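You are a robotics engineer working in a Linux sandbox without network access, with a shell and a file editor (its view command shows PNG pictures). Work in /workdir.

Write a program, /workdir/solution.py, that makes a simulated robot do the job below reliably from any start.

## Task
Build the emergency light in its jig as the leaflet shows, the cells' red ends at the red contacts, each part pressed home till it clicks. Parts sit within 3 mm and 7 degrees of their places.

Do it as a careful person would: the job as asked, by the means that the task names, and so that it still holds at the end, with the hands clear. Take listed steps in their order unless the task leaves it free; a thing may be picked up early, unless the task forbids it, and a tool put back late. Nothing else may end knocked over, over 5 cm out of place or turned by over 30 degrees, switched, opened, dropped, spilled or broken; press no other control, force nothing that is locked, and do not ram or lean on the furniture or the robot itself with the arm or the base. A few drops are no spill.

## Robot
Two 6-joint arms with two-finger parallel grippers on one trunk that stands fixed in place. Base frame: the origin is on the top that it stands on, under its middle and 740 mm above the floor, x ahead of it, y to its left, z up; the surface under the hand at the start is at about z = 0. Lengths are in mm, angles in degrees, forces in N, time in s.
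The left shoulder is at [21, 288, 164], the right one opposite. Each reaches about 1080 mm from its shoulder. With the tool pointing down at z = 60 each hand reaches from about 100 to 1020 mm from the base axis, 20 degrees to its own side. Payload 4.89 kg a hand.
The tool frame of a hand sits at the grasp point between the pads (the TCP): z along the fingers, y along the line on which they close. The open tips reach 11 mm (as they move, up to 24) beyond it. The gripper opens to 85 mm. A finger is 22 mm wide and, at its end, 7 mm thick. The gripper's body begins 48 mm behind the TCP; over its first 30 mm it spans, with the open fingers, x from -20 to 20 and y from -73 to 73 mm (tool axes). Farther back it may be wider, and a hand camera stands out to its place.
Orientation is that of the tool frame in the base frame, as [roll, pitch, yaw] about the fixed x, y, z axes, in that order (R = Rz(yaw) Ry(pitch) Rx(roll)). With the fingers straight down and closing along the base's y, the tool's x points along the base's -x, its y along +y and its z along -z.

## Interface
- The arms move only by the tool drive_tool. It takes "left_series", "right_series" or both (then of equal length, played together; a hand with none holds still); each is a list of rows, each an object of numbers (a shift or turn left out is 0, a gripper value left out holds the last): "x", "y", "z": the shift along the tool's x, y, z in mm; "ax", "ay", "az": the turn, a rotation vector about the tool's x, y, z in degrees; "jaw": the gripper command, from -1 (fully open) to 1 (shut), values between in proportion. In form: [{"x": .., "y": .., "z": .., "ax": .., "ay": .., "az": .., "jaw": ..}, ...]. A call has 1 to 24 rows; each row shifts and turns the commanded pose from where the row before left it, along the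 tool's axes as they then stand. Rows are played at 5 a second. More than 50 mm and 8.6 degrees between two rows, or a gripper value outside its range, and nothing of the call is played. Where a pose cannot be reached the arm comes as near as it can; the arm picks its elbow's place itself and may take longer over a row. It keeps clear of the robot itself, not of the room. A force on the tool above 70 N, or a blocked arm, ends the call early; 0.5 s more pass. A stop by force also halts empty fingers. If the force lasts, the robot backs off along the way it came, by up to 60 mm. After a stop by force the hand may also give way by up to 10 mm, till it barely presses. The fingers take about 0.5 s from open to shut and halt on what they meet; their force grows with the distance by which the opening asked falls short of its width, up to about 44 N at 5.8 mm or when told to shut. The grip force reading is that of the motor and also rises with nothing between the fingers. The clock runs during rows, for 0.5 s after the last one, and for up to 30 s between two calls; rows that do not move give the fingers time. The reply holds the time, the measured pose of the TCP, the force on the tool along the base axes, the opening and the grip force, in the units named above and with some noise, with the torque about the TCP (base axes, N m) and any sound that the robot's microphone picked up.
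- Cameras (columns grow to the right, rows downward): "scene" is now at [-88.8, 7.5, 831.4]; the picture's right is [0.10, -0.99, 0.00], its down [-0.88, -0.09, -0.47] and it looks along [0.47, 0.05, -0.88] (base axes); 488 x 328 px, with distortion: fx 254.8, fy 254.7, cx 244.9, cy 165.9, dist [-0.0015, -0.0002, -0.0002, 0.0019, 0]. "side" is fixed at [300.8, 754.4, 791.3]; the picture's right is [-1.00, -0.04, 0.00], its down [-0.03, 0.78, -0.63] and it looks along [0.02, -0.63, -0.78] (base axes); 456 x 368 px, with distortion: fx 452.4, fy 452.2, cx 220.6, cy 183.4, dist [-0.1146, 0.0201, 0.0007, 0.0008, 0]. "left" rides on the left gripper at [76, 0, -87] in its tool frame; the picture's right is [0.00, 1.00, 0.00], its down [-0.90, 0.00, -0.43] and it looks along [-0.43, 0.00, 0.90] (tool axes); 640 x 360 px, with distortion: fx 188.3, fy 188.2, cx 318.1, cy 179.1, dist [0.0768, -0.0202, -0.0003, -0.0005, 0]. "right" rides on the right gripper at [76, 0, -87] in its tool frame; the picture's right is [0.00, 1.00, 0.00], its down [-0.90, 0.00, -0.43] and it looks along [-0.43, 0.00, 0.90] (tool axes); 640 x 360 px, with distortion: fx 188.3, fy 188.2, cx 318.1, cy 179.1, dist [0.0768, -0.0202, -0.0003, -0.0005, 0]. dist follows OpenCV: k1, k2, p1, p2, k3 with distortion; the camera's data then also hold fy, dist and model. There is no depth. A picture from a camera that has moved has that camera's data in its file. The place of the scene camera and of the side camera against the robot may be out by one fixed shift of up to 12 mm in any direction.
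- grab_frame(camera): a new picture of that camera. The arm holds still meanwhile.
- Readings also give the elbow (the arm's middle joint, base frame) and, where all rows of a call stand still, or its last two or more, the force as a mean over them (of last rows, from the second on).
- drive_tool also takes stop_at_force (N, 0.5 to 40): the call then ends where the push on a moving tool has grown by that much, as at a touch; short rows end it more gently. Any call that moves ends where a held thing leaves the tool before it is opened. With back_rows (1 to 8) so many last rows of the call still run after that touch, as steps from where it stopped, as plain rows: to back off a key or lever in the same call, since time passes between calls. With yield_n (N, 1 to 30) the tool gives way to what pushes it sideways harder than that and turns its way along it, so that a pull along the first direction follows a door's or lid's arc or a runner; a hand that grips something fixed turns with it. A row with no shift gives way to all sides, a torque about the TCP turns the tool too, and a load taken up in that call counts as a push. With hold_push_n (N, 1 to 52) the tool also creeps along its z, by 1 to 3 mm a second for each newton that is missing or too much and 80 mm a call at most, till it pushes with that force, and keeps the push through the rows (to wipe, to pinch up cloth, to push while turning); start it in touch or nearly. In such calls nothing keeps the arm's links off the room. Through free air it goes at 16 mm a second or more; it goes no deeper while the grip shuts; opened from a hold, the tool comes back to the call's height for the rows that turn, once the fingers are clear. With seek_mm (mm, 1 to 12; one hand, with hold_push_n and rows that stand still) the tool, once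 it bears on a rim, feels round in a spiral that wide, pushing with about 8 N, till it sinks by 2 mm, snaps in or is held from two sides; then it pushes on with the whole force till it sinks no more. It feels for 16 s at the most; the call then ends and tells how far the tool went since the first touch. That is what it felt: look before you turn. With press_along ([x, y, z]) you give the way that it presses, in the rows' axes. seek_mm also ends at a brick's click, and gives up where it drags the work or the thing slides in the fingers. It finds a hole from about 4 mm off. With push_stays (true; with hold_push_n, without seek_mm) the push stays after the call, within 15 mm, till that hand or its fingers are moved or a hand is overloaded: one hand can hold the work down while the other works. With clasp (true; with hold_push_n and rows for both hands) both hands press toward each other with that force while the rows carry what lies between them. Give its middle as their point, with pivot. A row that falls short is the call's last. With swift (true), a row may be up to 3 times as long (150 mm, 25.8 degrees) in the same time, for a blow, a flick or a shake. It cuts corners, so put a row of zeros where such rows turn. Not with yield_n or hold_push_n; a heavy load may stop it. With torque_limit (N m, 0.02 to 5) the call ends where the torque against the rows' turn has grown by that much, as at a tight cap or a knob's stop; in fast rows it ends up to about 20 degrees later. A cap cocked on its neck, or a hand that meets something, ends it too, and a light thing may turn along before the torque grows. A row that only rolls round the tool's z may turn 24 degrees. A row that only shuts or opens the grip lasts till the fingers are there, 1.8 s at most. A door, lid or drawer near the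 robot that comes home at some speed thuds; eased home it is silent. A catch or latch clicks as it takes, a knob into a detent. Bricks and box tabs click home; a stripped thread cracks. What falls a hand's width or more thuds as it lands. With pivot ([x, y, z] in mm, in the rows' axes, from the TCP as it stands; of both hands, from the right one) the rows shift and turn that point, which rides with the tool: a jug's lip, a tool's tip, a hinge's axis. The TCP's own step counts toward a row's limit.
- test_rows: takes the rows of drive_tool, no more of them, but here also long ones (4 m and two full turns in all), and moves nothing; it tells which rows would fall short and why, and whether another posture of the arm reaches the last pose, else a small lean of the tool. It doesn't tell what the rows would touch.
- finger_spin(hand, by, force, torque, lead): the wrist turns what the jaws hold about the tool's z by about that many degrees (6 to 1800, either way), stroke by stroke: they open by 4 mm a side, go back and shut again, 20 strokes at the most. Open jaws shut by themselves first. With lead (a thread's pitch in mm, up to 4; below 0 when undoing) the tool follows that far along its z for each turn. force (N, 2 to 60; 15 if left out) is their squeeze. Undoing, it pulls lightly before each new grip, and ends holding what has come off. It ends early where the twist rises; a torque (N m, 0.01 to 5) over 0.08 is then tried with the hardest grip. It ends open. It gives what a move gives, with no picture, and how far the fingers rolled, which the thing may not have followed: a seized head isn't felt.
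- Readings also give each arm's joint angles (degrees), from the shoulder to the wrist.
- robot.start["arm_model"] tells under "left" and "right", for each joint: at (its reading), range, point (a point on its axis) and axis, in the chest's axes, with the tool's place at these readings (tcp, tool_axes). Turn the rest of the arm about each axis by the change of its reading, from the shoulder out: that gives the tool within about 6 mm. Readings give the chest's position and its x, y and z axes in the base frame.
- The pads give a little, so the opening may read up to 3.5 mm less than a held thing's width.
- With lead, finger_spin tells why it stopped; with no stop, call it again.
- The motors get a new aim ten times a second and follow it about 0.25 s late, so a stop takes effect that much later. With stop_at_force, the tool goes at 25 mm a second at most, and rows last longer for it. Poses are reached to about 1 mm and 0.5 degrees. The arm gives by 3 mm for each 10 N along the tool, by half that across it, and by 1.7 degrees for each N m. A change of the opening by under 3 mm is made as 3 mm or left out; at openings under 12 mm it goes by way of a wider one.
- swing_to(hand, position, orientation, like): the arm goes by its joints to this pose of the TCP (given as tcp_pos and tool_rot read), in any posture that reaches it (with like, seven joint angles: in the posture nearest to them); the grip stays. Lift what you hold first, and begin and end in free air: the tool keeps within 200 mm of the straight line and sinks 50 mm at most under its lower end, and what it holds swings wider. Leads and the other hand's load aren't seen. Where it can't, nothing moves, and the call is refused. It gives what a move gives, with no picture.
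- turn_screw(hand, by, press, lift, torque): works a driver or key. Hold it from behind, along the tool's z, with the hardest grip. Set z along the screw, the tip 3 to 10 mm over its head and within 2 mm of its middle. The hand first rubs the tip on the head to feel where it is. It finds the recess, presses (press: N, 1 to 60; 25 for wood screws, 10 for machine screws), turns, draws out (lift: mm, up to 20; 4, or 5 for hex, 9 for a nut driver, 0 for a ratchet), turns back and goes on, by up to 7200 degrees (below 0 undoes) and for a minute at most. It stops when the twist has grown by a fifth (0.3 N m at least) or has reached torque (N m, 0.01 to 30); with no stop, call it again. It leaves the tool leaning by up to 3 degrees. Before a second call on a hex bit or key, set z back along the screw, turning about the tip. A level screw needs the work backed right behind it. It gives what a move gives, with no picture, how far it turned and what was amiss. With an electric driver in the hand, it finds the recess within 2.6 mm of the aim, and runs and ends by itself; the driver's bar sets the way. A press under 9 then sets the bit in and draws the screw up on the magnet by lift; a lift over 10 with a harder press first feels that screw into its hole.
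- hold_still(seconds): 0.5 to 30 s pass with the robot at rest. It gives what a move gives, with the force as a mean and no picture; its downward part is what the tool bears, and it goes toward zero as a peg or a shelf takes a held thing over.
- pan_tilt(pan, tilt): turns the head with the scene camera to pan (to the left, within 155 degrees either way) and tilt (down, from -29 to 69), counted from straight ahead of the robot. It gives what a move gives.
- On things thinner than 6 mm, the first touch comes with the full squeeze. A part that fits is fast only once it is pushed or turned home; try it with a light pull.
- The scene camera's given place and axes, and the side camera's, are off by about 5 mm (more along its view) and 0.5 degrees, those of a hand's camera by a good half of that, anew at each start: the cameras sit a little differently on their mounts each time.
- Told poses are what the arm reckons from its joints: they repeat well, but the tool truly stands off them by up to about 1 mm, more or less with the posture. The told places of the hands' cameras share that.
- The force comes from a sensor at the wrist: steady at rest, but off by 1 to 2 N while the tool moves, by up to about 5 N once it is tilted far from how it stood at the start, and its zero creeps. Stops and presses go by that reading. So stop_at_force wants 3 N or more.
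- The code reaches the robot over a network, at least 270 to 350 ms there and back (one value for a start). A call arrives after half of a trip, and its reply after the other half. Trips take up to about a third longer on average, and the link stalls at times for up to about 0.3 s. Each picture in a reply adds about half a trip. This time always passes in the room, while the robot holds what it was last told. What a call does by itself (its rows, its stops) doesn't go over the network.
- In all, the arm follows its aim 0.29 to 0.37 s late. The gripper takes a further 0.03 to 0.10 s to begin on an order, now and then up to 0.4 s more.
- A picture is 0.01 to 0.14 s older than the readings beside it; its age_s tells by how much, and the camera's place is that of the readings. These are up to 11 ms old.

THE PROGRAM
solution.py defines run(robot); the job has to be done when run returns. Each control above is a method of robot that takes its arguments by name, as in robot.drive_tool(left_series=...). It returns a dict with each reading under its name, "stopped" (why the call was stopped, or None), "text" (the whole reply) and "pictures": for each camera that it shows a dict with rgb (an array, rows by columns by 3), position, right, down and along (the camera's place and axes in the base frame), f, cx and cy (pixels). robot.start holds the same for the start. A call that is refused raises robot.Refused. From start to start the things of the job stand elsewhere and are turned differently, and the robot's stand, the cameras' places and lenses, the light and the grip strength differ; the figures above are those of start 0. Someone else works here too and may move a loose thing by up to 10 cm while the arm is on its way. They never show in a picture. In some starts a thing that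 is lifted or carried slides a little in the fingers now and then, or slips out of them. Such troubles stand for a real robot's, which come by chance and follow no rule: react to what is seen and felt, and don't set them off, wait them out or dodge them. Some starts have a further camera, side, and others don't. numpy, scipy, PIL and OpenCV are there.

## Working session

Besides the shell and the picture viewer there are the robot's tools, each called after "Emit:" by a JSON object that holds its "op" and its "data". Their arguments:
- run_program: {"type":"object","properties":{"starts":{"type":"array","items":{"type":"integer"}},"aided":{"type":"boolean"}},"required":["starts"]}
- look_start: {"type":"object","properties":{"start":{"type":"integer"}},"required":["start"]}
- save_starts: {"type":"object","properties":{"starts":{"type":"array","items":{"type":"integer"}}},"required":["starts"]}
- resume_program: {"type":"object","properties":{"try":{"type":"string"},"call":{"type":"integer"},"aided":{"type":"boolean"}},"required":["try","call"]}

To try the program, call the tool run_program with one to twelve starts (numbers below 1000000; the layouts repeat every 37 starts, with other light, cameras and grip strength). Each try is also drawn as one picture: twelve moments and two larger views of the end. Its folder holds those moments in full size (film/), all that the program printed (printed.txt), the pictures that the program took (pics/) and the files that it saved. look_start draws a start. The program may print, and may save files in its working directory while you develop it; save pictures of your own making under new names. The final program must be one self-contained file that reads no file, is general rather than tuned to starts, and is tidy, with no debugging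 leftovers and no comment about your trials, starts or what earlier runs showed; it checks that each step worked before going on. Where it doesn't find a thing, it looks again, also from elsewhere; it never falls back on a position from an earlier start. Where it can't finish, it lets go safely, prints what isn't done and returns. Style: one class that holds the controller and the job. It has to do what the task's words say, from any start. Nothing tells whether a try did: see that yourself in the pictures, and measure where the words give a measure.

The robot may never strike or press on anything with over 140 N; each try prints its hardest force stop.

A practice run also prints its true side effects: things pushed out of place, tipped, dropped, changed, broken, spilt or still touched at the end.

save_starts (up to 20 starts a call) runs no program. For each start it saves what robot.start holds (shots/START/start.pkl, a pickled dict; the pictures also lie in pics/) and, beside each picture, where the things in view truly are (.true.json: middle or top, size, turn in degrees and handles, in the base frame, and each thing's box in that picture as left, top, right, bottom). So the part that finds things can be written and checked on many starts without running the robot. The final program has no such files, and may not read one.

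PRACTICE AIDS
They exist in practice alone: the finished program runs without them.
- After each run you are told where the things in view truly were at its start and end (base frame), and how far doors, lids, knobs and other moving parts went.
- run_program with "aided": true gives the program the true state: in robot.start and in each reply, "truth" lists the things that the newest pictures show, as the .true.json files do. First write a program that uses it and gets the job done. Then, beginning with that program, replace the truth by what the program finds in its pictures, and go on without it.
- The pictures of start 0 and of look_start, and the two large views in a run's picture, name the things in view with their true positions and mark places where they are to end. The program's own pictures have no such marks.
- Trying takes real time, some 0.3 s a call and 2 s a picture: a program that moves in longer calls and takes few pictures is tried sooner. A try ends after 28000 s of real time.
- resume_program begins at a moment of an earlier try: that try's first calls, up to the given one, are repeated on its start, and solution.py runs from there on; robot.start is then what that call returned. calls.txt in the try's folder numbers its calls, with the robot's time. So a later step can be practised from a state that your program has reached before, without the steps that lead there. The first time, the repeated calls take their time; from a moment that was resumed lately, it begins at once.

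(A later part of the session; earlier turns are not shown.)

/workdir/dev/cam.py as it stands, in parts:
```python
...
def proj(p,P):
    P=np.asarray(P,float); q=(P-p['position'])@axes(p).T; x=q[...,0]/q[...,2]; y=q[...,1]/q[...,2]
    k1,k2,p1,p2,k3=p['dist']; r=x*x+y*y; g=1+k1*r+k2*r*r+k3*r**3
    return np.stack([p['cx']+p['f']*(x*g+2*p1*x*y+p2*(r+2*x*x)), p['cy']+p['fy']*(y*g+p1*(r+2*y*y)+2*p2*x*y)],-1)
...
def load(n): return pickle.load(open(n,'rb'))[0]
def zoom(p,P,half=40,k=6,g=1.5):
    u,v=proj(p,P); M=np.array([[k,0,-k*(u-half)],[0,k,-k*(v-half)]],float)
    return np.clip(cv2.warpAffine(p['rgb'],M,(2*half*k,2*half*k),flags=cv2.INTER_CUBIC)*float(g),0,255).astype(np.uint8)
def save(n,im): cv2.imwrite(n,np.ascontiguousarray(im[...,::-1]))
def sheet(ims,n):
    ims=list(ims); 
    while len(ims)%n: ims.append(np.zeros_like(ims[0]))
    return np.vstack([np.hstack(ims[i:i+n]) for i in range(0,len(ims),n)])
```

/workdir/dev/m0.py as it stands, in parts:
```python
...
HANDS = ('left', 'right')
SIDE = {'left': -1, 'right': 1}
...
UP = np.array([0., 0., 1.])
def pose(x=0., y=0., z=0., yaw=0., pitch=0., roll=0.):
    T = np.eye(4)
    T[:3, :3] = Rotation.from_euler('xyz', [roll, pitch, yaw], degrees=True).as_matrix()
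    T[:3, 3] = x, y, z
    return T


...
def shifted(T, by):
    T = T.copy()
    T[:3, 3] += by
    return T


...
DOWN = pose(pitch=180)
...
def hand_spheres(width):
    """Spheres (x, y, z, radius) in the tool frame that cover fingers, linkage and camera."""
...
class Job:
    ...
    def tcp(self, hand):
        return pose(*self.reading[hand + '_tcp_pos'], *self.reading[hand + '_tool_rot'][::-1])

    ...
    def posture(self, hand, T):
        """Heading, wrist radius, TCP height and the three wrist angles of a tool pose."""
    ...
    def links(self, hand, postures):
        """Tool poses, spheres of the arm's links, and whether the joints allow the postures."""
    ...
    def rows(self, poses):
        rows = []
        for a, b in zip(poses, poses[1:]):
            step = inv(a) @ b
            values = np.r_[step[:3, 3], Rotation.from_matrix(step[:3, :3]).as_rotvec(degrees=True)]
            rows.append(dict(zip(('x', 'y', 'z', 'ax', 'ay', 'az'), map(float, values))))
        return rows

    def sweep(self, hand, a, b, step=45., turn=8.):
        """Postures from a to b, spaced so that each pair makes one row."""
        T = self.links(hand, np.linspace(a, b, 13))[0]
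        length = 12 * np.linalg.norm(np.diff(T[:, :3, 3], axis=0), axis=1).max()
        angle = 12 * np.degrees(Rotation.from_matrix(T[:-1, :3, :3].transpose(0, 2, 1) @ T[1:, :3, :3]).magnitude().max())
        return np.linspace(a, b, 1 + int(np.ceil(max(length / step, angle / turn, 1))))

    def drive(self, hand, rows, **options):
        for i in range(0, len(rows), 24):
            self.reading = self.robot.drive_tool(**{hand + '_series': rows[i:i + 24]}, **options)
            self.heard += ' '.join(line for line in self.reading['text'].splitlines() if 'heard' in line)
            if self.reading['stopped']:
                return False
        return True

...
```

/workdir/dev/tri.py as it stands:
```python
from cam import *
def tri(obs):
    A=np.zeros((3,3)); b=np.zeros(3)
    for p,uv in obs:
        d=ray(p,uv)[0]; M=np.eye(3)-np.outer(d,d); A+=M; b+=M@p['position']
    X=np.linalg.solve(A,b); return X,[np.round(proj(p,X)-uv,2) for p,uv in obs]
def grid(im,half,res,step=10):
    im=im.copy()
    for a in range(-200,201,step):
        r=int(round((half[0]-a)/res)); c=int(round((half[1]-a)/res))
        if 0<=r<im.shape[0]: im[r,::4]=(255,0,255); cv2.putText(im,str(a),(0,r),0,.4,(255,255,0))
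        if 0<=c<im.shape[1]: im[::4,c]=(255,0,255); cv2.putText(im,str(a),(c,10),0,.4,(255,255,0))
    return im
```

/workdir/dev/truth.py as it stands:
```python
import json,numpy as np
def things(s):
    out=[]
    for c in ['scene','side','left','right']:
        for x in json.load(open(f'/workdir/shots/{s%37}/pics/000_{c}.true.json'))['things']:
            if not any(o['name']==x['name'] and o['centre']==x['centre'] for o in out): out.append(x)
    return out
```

View /workdir/pics/a.png

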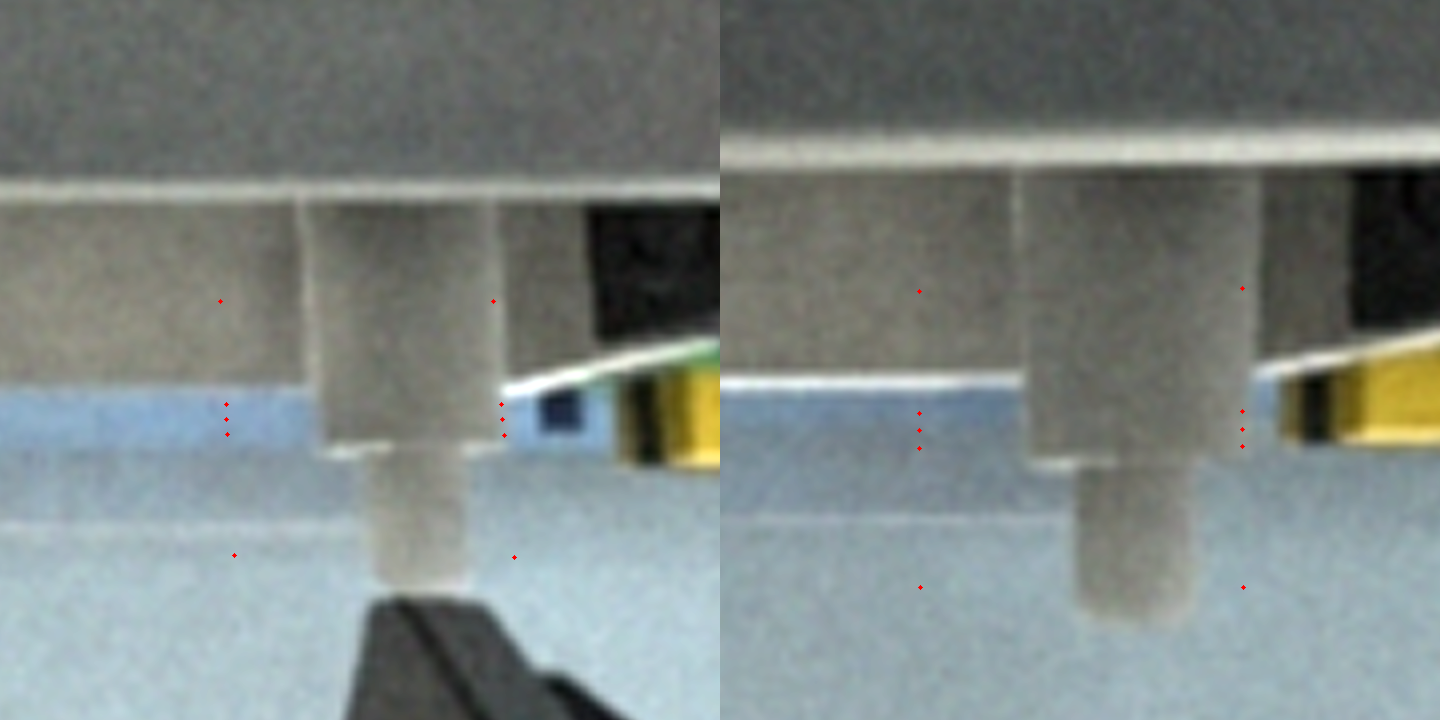

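```bash
cd /workdir/dev; python -c "
from tri import *
import pickle
s=pickle.load(open('../shots/3/start.pkl','rb'))['pictures']
print(tri([(s['side'],(262.5,138.5)),(s['scene'],(244,211.5))]))
print(tri([(s['side'],(262,132.5)),(s['scene'],(260,211.5))]))
p=load('../runs/009_start0/g0_ho_l.pkl'); print(p['position'])
ims=[]
for n in ['009_start0/g0_ho_l','009_start0/g1_pre','009_start0/g1_hand','010_start0/p_pre']:
    p=load('../runs/'+n+'.pkl'); im=np.clip(p['rgb']*1.6,0,255).astype(np.uint8); print(p['position'])
    for z,r in ((0,50),(50,50),(100,50)):
        for a in range(0,360,10):
            P=np.array([r*np.cos(np.radians(a)),r*np.sin(np.radians(a)),z])
            if (P-p['position'])@p['along']>10:
                u=proj(p,P); cv2.circle(im,(int(u[0]),int(u[1])),1,(255,0,0),-1) if abs(u).max()<2000 else 0
    ims.append(im)
save('../pics/a.png',sheet(ims,2))
ims=[]
for k in range(37):
    s=pickle.load(open(f'../shots/{k}/start.pkl','rb'))['pictures']['side']; ims.append((s['position'],s['rgb']))
print([tuple(np.round(i[0]).astype(int).tolist()) for i in ims])
save('../pics/b.png',sheet([i[1] for i in ims[4:16]],4))
"
```

```text
(array([ 71.35748163,  17.16325919, 123.66914978]), [array([3.45, 1.12]), array([ 1.33, -3.03])])
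(array([ 70.47957126, -29.47341911, 116.3589569 ]), [array([1.09, 0.38]), array([ 0.43, -0.99])])
[249.7  66.5 245.3]
[249.7  66.5 245.3]
[105.7 141.9 147.5]
[105.5 141.4 217.4]
[101.  -89.2 149.8]
[(301, 754, 791), (-328, 503, 1204), (571, 882, 305), (271, 865, 682), (93, 904, 560), (-143, 534, 789), (445, 573, 773), (614, 1036, 821), (434, 813, 679), (-7, -15, 1103), (573, 850, 338), (384, 771, 793), (396, 658, 1256), (221, 733, 786), (502, 745, 678), (438, 768, 640), (482, 703, 641), (258, 734, 1178), (46, 748, 637), (-78, -55, 1007), (430, 699, 738), (254, 744, 657), (212, 806, 780), (352, 874, 1085), (289, 560, 855), (385, 81, 1092), (-104, 4, 1059), (396, 740, 714), (298, -178, 1107), (488, 794, 685), (392, 788, 1188), (209, 542, 928), (230, 594, 979), (435, 738, 338), (57, -191, 1057), (89, -23, 1098), (271, 757, 725)]
```

View /workdir/pics/b.png

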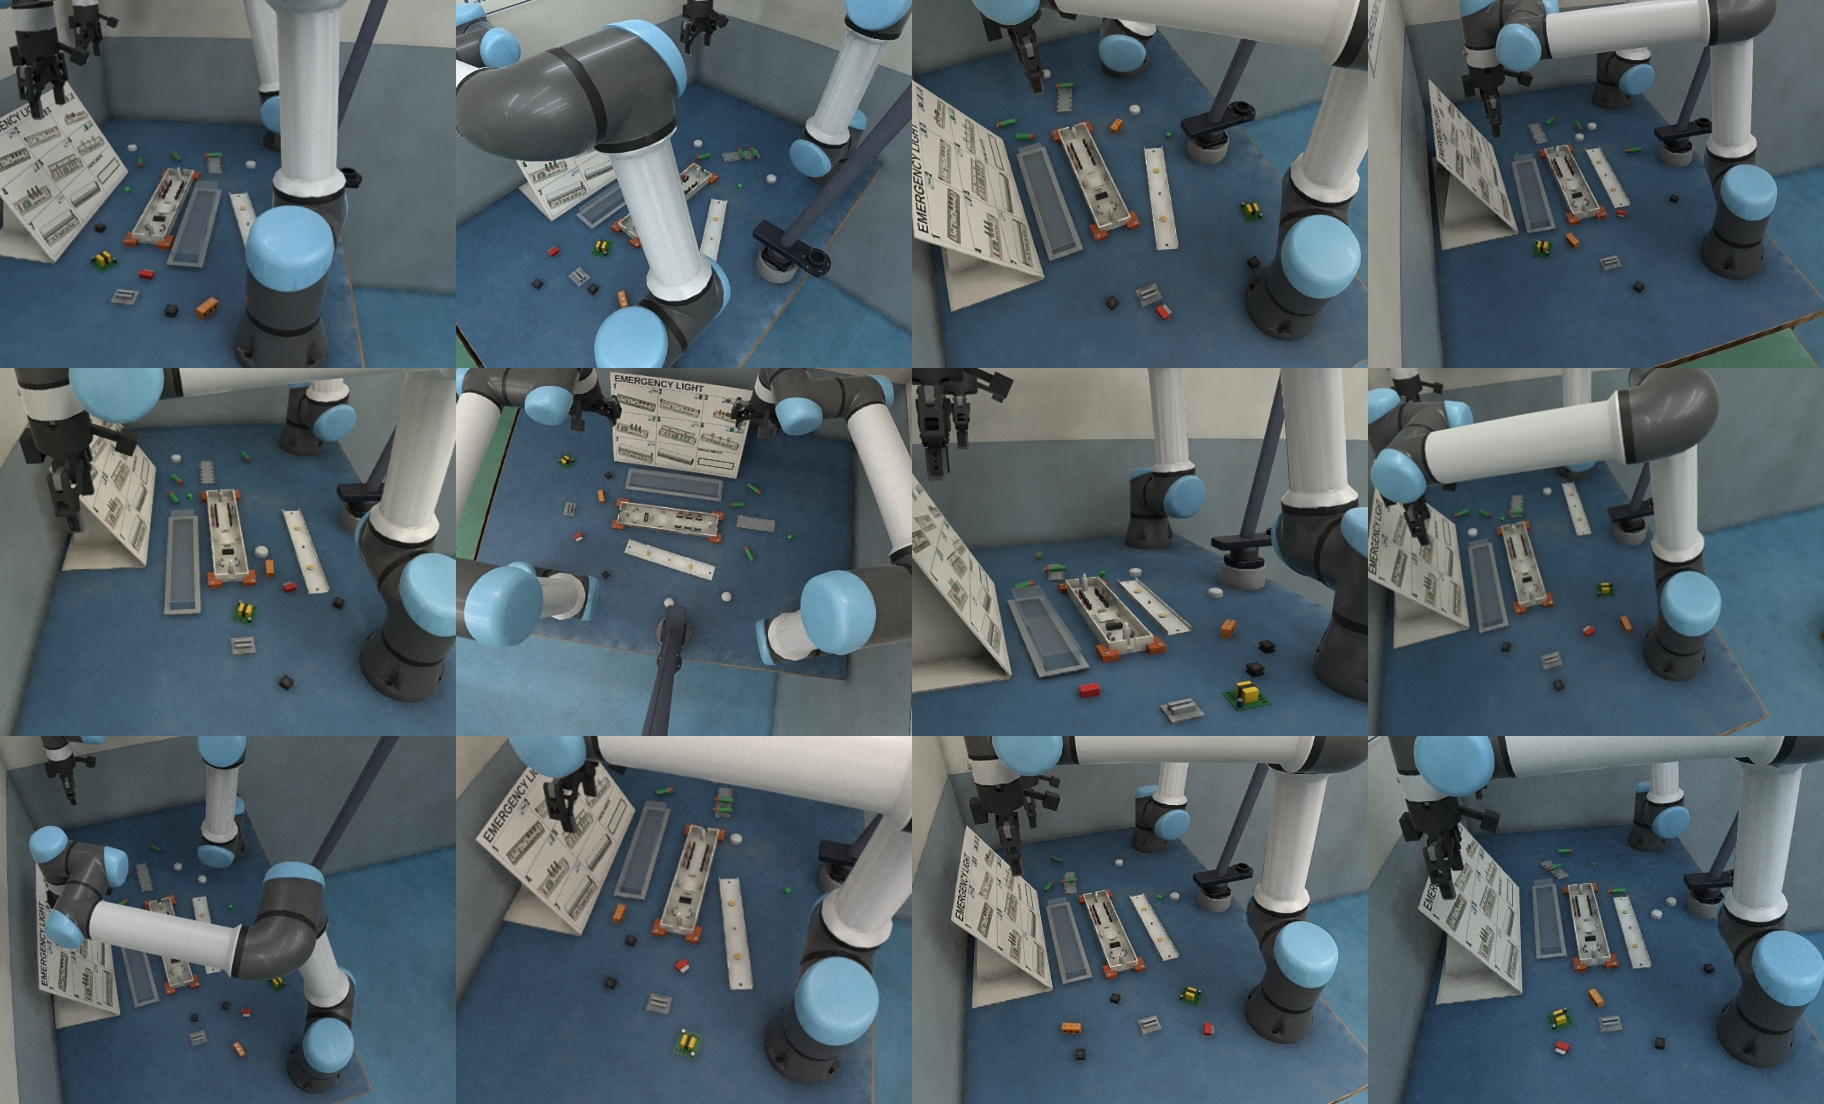

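```bash
cd /workdir/dev; cat > t2.py <<'E'

import pickle, time
MAST = np.array([(0, 0, 10, 52), (0, 0, 45, 52), (0, 0, 80, 40), (55, 0, 108, 30), (25, 0, 108, 32), (-20, 0, 108, 36), (-65, 0, 108, 36)]
                + [(-.14 * (z - 120), 0, z, 28) for z in range(150, 860, 40)], float)
class T0(Job):
    def groups(s, h, S, w):
        T, P, r, ok = s.links(h, S); hs = hand_spheres(w)
        Q = np.einsum('nij,mj->nmi', T[:, :3, :3], hs[:, :3]) + T[:, None, :3, 3]
        o = 'left' if h == 'right' else 'right'
        _, O, ro, _ = s.links(o, s.posture(o, s.tcp(o)))
        def gap(A, ra, B, rb): return (np.linalg.norm(A[:, :, None] - B[:, None], axis=3) - ra[:, None] - rb).min((1, 2))
        E = np.concatenate([P[:, 28:], Q], 1); re = np.r_[r[28:], hs[:, 3]]
        A = np.concatenate([P[:, 5:], Q], 1); ra = np.r_[r[5:], hs[:, 3]]
        return dict(own=gap(E, re, P[:, :16], r[:16]), fore=gap(E[:, 9:], re[9:], P[:, 19:28], r[19:28]), mast=gap(A, ra, MAST[None, :, :3], MAST[:, 3]),
                    other=gap(A, ra, O, ro), ok=np.where(ok, 999, -999.))
    def go(s, h, T):
        a, b = s.posture(h, s.tcp(h)), s.posture(h, T)
        s.drive(h, s.rows(s.links(h, s.sweep(h, a, b))[0]) + [{'x': 0.}])
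def run(robot):
    s = T0(robot); rng = np.random.default_rng(1); out = []
    s.go('left', shifted(s.tcp('left'), UP * 60)); s.go('right', shifted(s.tcp('right'), UP * 100))
    s.go('right', pose(400, -286, 430) @ DOWN); s.go('left', pose(420, 400, 430) @ DOWN)
    while len(out) < 260:
        h = HANDS[len(out) % 2]
        c = [(60, 420), (60, -420), (0, 0)][rng.integers(3)]; a = rng.uniform(-110, 110); d = rng.uniform(60, 220)
        T = pose(c[0] + d * np.cos(np.radians(a)), c[1] + d * np.sin(np.radians(a)), 25, rng.uniform(-180, 180), rng.choice([0, 0, 20, -20, 40, -40, 55])) @ DOWN
        a, b = s.posture(h, s.tcp(h)), s.posture(h, T); v = b.copy()
        if np.linalg.norm(T[:2, 3] - s.base[h][:2]) < 260: v[1] += 130; v[2] = 60
        else: v[1] += 0; v[0] += SIDE[h] * -14; v[2] = 70
        u = v.copy(); u[2] = 300
        S = np.vstack([np.linspace(a, u, 9)[:-1], np.linspace(u, v, 3)[:-1], np.linspace(v, b, 15)])
        g = s.groups(h, S, 30); m = np.min(list(g.values()), 0)
        if m[:11].min() < 25 or m.min() > 25: continue
        t0 = time.time(); r = robot.test_rows(**{h + '_series': s.rows(s.links(h, S)[0])})
        out.append((h, S, g, r['text']))
        if len(out) < 4: print(r['text'][:500], time.time() - t0)
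    pickle.dump(out, open('probe.pkl', 'wb'))
E
cat m0.py t2.py > ../solution.py
```

```text
(no output)
```

Emit:
{"op": "run_program", "data": {"starts": [0], "aided": true}}

```text
start 0: the program ran to its end; ended at 98 s after 264 calls; force stops 0; side effects: none; picture: runs/015_start0/film.png
truly, at the start (base frame, mm): white led strip middle [248.0, 4.0, 5.0], turned -93.0 degrees; green cell middle [472.0, -248.0, 13.0], turned -100.0 degrees; green cell middle [464.0, -289.0, 13.0], turned -100.0 degrees; green cell middle [319.0, -304.0, 7.0], turned 51.0 degrees; charger board middle [547.0, 290.0, 9.0], turned -92.0 degrees; red fuse middle [389.0, 218.0, 6.0], turned -172.0 degrees; terminal block middle [368.0, 287.0, 9.0], turned -162.0 degrees; cable grommet middle [311.0, 424.0, 6.0], turned -163.0 degrees; cable grommet middle [162.0, 176.0, 6.0], turned -149.0 degrees; opal dome middle [383.0, -272.0, 7.0], turned -133.0 degrees; opal dome middle [244.0, -364.0, 7.0], turned -70.0 degrees; pilot cap middle [176.0, -90.0, 7.0], turned 53.0 degrees; clear cover middle [489.0, 53.0, 17.0], turned -90.0 degrees; emergency light leaflet middle [641.0, 8.0, 133.0], turned -90.0 degrees; cell rest middle [464.0, -289.0, 6.0], turned -100.0 degrees; emergency light housing middle [350.0, 20.0, 21.0], turned -90.0 degrees
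truly, at the end (base frame, mm): white led strip middle [248.0, 4.0, 5.0], turned -93.0 degrees; green cell middle [472.0, -248.0, 13.0], turned -100.0 degrees; green cell middle [464.0, -289.0, 13.0], turned -100.0 degrees; green cell middle [319.0, -304.0, 7.0], turned 51.0 degrees; charger board middle [547.0, 290.0, 9.0], turned -92.0 degrees; red fuse middle [389.0, 218.0, 6.0], turned -172.0 degrees; terminal block middle [368.0, 287.0, 9.0], turned -162.0 degrees; cable grommet middle [311.0, 424.0, 6.0], turned -163.0 degrees; cable grommet middle [162.0, 176.0, 6.0], turned -149.0 degrees; opal dome middle [383.0, -272.0, 7.0], turned -133.0 degrees; opal dome middle [244.0, -364.0, 7.0], turned -70.0 degrees; pilot cap middle [176.0, -90.0, 7.0], turned 53.0 degrees; clear cover middle [489.0, 53.0, 17.0], turned -90.0 degrees; cell rest middle [464.0, -289.0, 6.0], turned -100.0 degrees; fuse stand middle [345.0, 350.0, 6.0], turned -90.0 degrees
every row is in reach 0.2752375602722168
right hand would fall short: row 22, 23, 24 (row 22: the arm would meet the robot's body; short by 5.0 mm and 1.0 degrees; no clear posture reaches the last pose from here) 0.2960085868835449
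every row is in reach 0.24967217445373535
```

```bash
cd /workdir/dev; python - <<'E'
import pickle,re,numpy as np,collections
out=pickle.load(open('../runs/015_start0/probe.pkl','rb'))
F=collections.defaultdict(list); P=collections.defaultdict(list); why=collections.Counter()
for h,S,g,t in out:
    m=re.search(r'\(row (\d+): ([^;]*)',t)
    if m:
        k=int(m.group(1)); why[m.group(2)]+=1
        v={n:g[n][k] for n in g}; n=min(v,key=v.get); F[n].append((round(v[n]),round(g[n][k-1]),m.group(2)[-14:],h[0],np.round(S[k]).astype(int).tolist()))
    else:
        v={n:g[n].min() for n in g}; n=min(v,key=v.get); P[n].append(round(v[n]))
print(why)
for n in F:
    print(n,'fail at',sorted(x[0] for x in F[n])[::-1]); print('   pass',sorted(P[n]))
    for x in sorted(F[n])[::-1][:6]: print('     ',x)
E
```

```text
Counter({"the arm would meet the robot's body": 146, 'the arm would meet the other arm': 52})
mast fail at [37, 31, 22, 17, 12, 11, 9, 4, -2, -13, -13, -13, -14, -16, -16, -18, -20, -22, -24, -24, -25, -26, -27, -28, -29, -29, -29, -29, -29, -30, -33, -33, -38]
   pass [-33, -32, -31, -29, -29, -28, -27, -23, -23, -21, -21, -20, -20, -19, -18, -17, -16, -14, -13, -11, -11, -11, -10, -10, -9, -9, -8, -5, -3, -2, -1, 0, 2, 2, 4, 5, 7, 8, 8, 9, 12, 12, 13, 15, 15, 15, 16, 16, 18, 18, 19, 20, 21, 22, 23, 24, 25]
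      (37, 41, "e robot's body", 'r', [72, 235, 60, -25, -32, -48])
      (31, 35, "e robot's body", 'r', [61, 215, 51, -20, 1, 4])
      (22, 26, "e robot's body", 'r', [24, 222, 44, 28, 49, -55])
      (17, 24, ' the other arm', 'r', [68, 808, 57, -50, 26, -160])
      (12, 17, "e robot's body", 'r', [58, 506, 35, 26, 32, -47])
      (11, 14, "e robot's body", 'r', [39, 298, 31, -9, 55, -100])
own fail at [48, 41, 38, 37, 36, 36, 35, 34, 33, 33, 32, 32, 32, 32, 31, 31, 31, 31, 31, 31, 31, 31, 31, 30, 30, 30, 30, 30, 30, 30, 30, 30, 30, 30, 30, 29, 29, 29, 29, 29, 29, 29, 29, 29, 29, 29, 28, 28, 28, 28, 28, 28, 28, 27, 27, 27, 27, 27, 27, 27, 27, 27, 26, 26, 26, 26, 25, 25, 25, 25, 25, 25, 25, 25, 25, 24, 24, 24, 24, 24, 23, 23, 23, 22, 22, 22, 22, 20, 19, 18, 16, 15, 14, 13, 12, 10, 9, 9, 9, 9, 7, 7, 6, 4, 3, 2, 2, -1, -3, -6, -9, -14]
   pass [12, 15, 18]
      (48, 57, "e robot's body", 'l', [-38, 229, 45, 23, 34, 127])
      (41, 50, "e robot's body", 'r', [-53, 219, 35, 21, -35, 56])
      (38, 47, "e robot's body", 'r', [48, 220, 42, 23, -34, 53])
      (37, 45, "e robot's body", 'l', [37, 235, 48, -23, 52, -118])
      (36, 46, "e robot's body", 'l', [84, 243, 38, 29, 29, -41])
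      (36, 44, "e robot's body", 'r', [-8, 181, 38, 19, 6, 162])
other fail at [33, 33, 33, 32, 32, 30, 30, 30, 29, 28, 28, 28, 27, 26, 25, 25, 24, 23, 23, 22, 20, 19, 19, 19, 18, 18, 17, 17, 16, 16, 16, 15, 14, 14, 12, 11, 10, 10, 9, 7, 7, 4, 4, 3, 3, 1, 1, 0, 0, -3, -4, -4, -11]
   pass [1, 14]
      (33, 108, ' the other arm', 'r', [54, 800, 300, 36, 45, -44])
      (33, 48, "e robot's body", 'r', [58, 781, 41, -9, 55, -101])
      (33, 47, ' the other arm', 'l', [-60, 685, 300, 0, 0, -29])
      (32, 43, ' the other arm', 'r', [67, 750, 64, 0, 0, 157])
      (32, 42, ' the other arm', 'r', [66, 766, 51, 0, 0, 14])
      (30, 39, "e robot's body", 'l', [-65, 559, 31, -53, -18, 167])
```

```bash
cd /workdir/dev; python - <<'E'
from truth import *
import collections
c=collections.defaultdict(collections.Counter)
for s in range(37):
    for t in things(s): c[t['name']][(t['centre'][2],t['tilt'],tuple(t['size']),tuple(t['foot_top_z']))]+=1
for k,v in c.items(): print(k,dict(v))
for s in range(37):
    T=things(s); r=[t for t in T if t['name']=='cell rest']
    for t in T:
        if t['name']=='green cell' and t['centre'][2]>8 and r:
            y=np.radians(r[0]['yaw']); d=np.array(t['centre'][:2])-r[0]['centre'][:2]
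            print(s,np.round([d@[np.cos(y),np.sin(y)],d@[-np.sin(y),np.cos(y)]]),t['yaw']-r[0]['yaw'],t['tilt'],t['centre'][2],end=' | ')
E
python -c "
from cam import *
R='../runs/009_start0/'
import pickle
ims=[]
for n,k in [('c0_pre','cell'),('c1_pre','cell'),('c2_pre','cell'),('b_pre','board'),('t_pre','terminal'),('g0_pre','grommet'),('g1_pre','grommet'),('../010_start0/p_pre','cap'),('../010_start0/d0_pre','dome'),('../011_start0/g0_pre','grommet'),('../011_start0/f_pre','fuse'),('../011_start0/g0_hand','grommet')]:
    d=pickle.load(open(R+n+'.pkl','rb')); p=d[0]
    t=min([t for t in d[1] if k in t['name'] and 'rest' not in t['name'] and 'stand' not in t['name']],key=lambda t:np.linalg.norm(proj(p,t['centre'])-[320,180]))
    ims.append(zoom(p,t['centre'],45,5,1.5))
save('../pics/a.png',sheet(ims,4))"
```

```text
white led strip {(5.0, 0, (290.0, 46.0, 9.0), (0.0, 9.0)): 37}
green cell {(13.0, 8, (14.0, 50.0, 14.0), (5.0, 21.0)): 3, (13.0, 7, (14.0, 50.0, 14.0), (5.0, 21.0)): 22, (7.0, 0, (14.0, 50.0, 14.0), (0.0, 14.0)): 86}
charger board {(9.0, 0, (50.0, 44.0, 19.0), (0.0, 19.0)): 37}
red fuse {(6.0, 90, (12.0, 26.0, 22.0), (0.0, 12.0)): 37}
terminal block {(9.0, 0, (16.0, 40.0, 18.0), (0.0, 18.0)): 37}
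cable grommet {(6.0, 90, (12.0, 20.0, 19.0), (0.0, 12.0)): 73}
opal dome {(7.0, 0, (30.0, 30.0, 14.0), (0.0, 14.0)): 74}
pilot cap {(7.0, 0, (13.0, 13.0, 13.0), (0.0, 13.0)): 22}
clear cover {(17.0, 0, (320.0, 74.0, 34.0), (0.0, 35.0)): 37}
emergency light leaflet {(133.0, 0, (420.0, 193.0, 265.0), (0.0, 265.0)): 37}
cell rest {(6.0, 0, (124.0, 40.0, 12.0), (0.0, 12.0)): 33}
emergency light housing {(21.0, 0, (320.0, 74.0, 41.0), (0.0, 41.0)): 29}
fuse stand {(6.0, 0, (36.0, 44.0, 12.0), (0.0, 13.0)): 23}
0 [-42.   1.] 0.0 8 13.0 | 0 [0. 0.] 0.0 7 13.0 | 1 [-42.  -1.] 0.0 7 13.0 | 5 [-1.  0.] 0.0 7 13.0 | 5 [41. -0.] 0.0 7 13.0 | 6 [42.  1.] 0.0 7 13.0 | 10 [-1. -0.] 0.0 7 13.0 | 11 [-43.  -1.] 0.0 7 13.0 | 14 [-1. -0.] 0.0 7 13.0 | 15 [0. 0.] 0.0 7 13.0 | 19 [-1.  1.] 0.0 7 13.0 | 24 [-42.   0.] 0.0 7 13.0 | 26 [0. 0.] 0.0 7 13.0 | 27 [-1. -0.] 0.0 7 13.0 | 28 [-43.   0.] 0.0 7 13.0 | 29 [-1.  0.] 0.0 7 13.0 | 30 [-1.  0.] 0.0 7 13.0 | 33 [0. 0.] 0.0 7 13.0 | 34 [-43.   0.] 0.0 8 13.0 | 34 [-1.  0.] 0.0 7 13.0 | 36 [0. 0.] -1.0 7 13.0 | 
```

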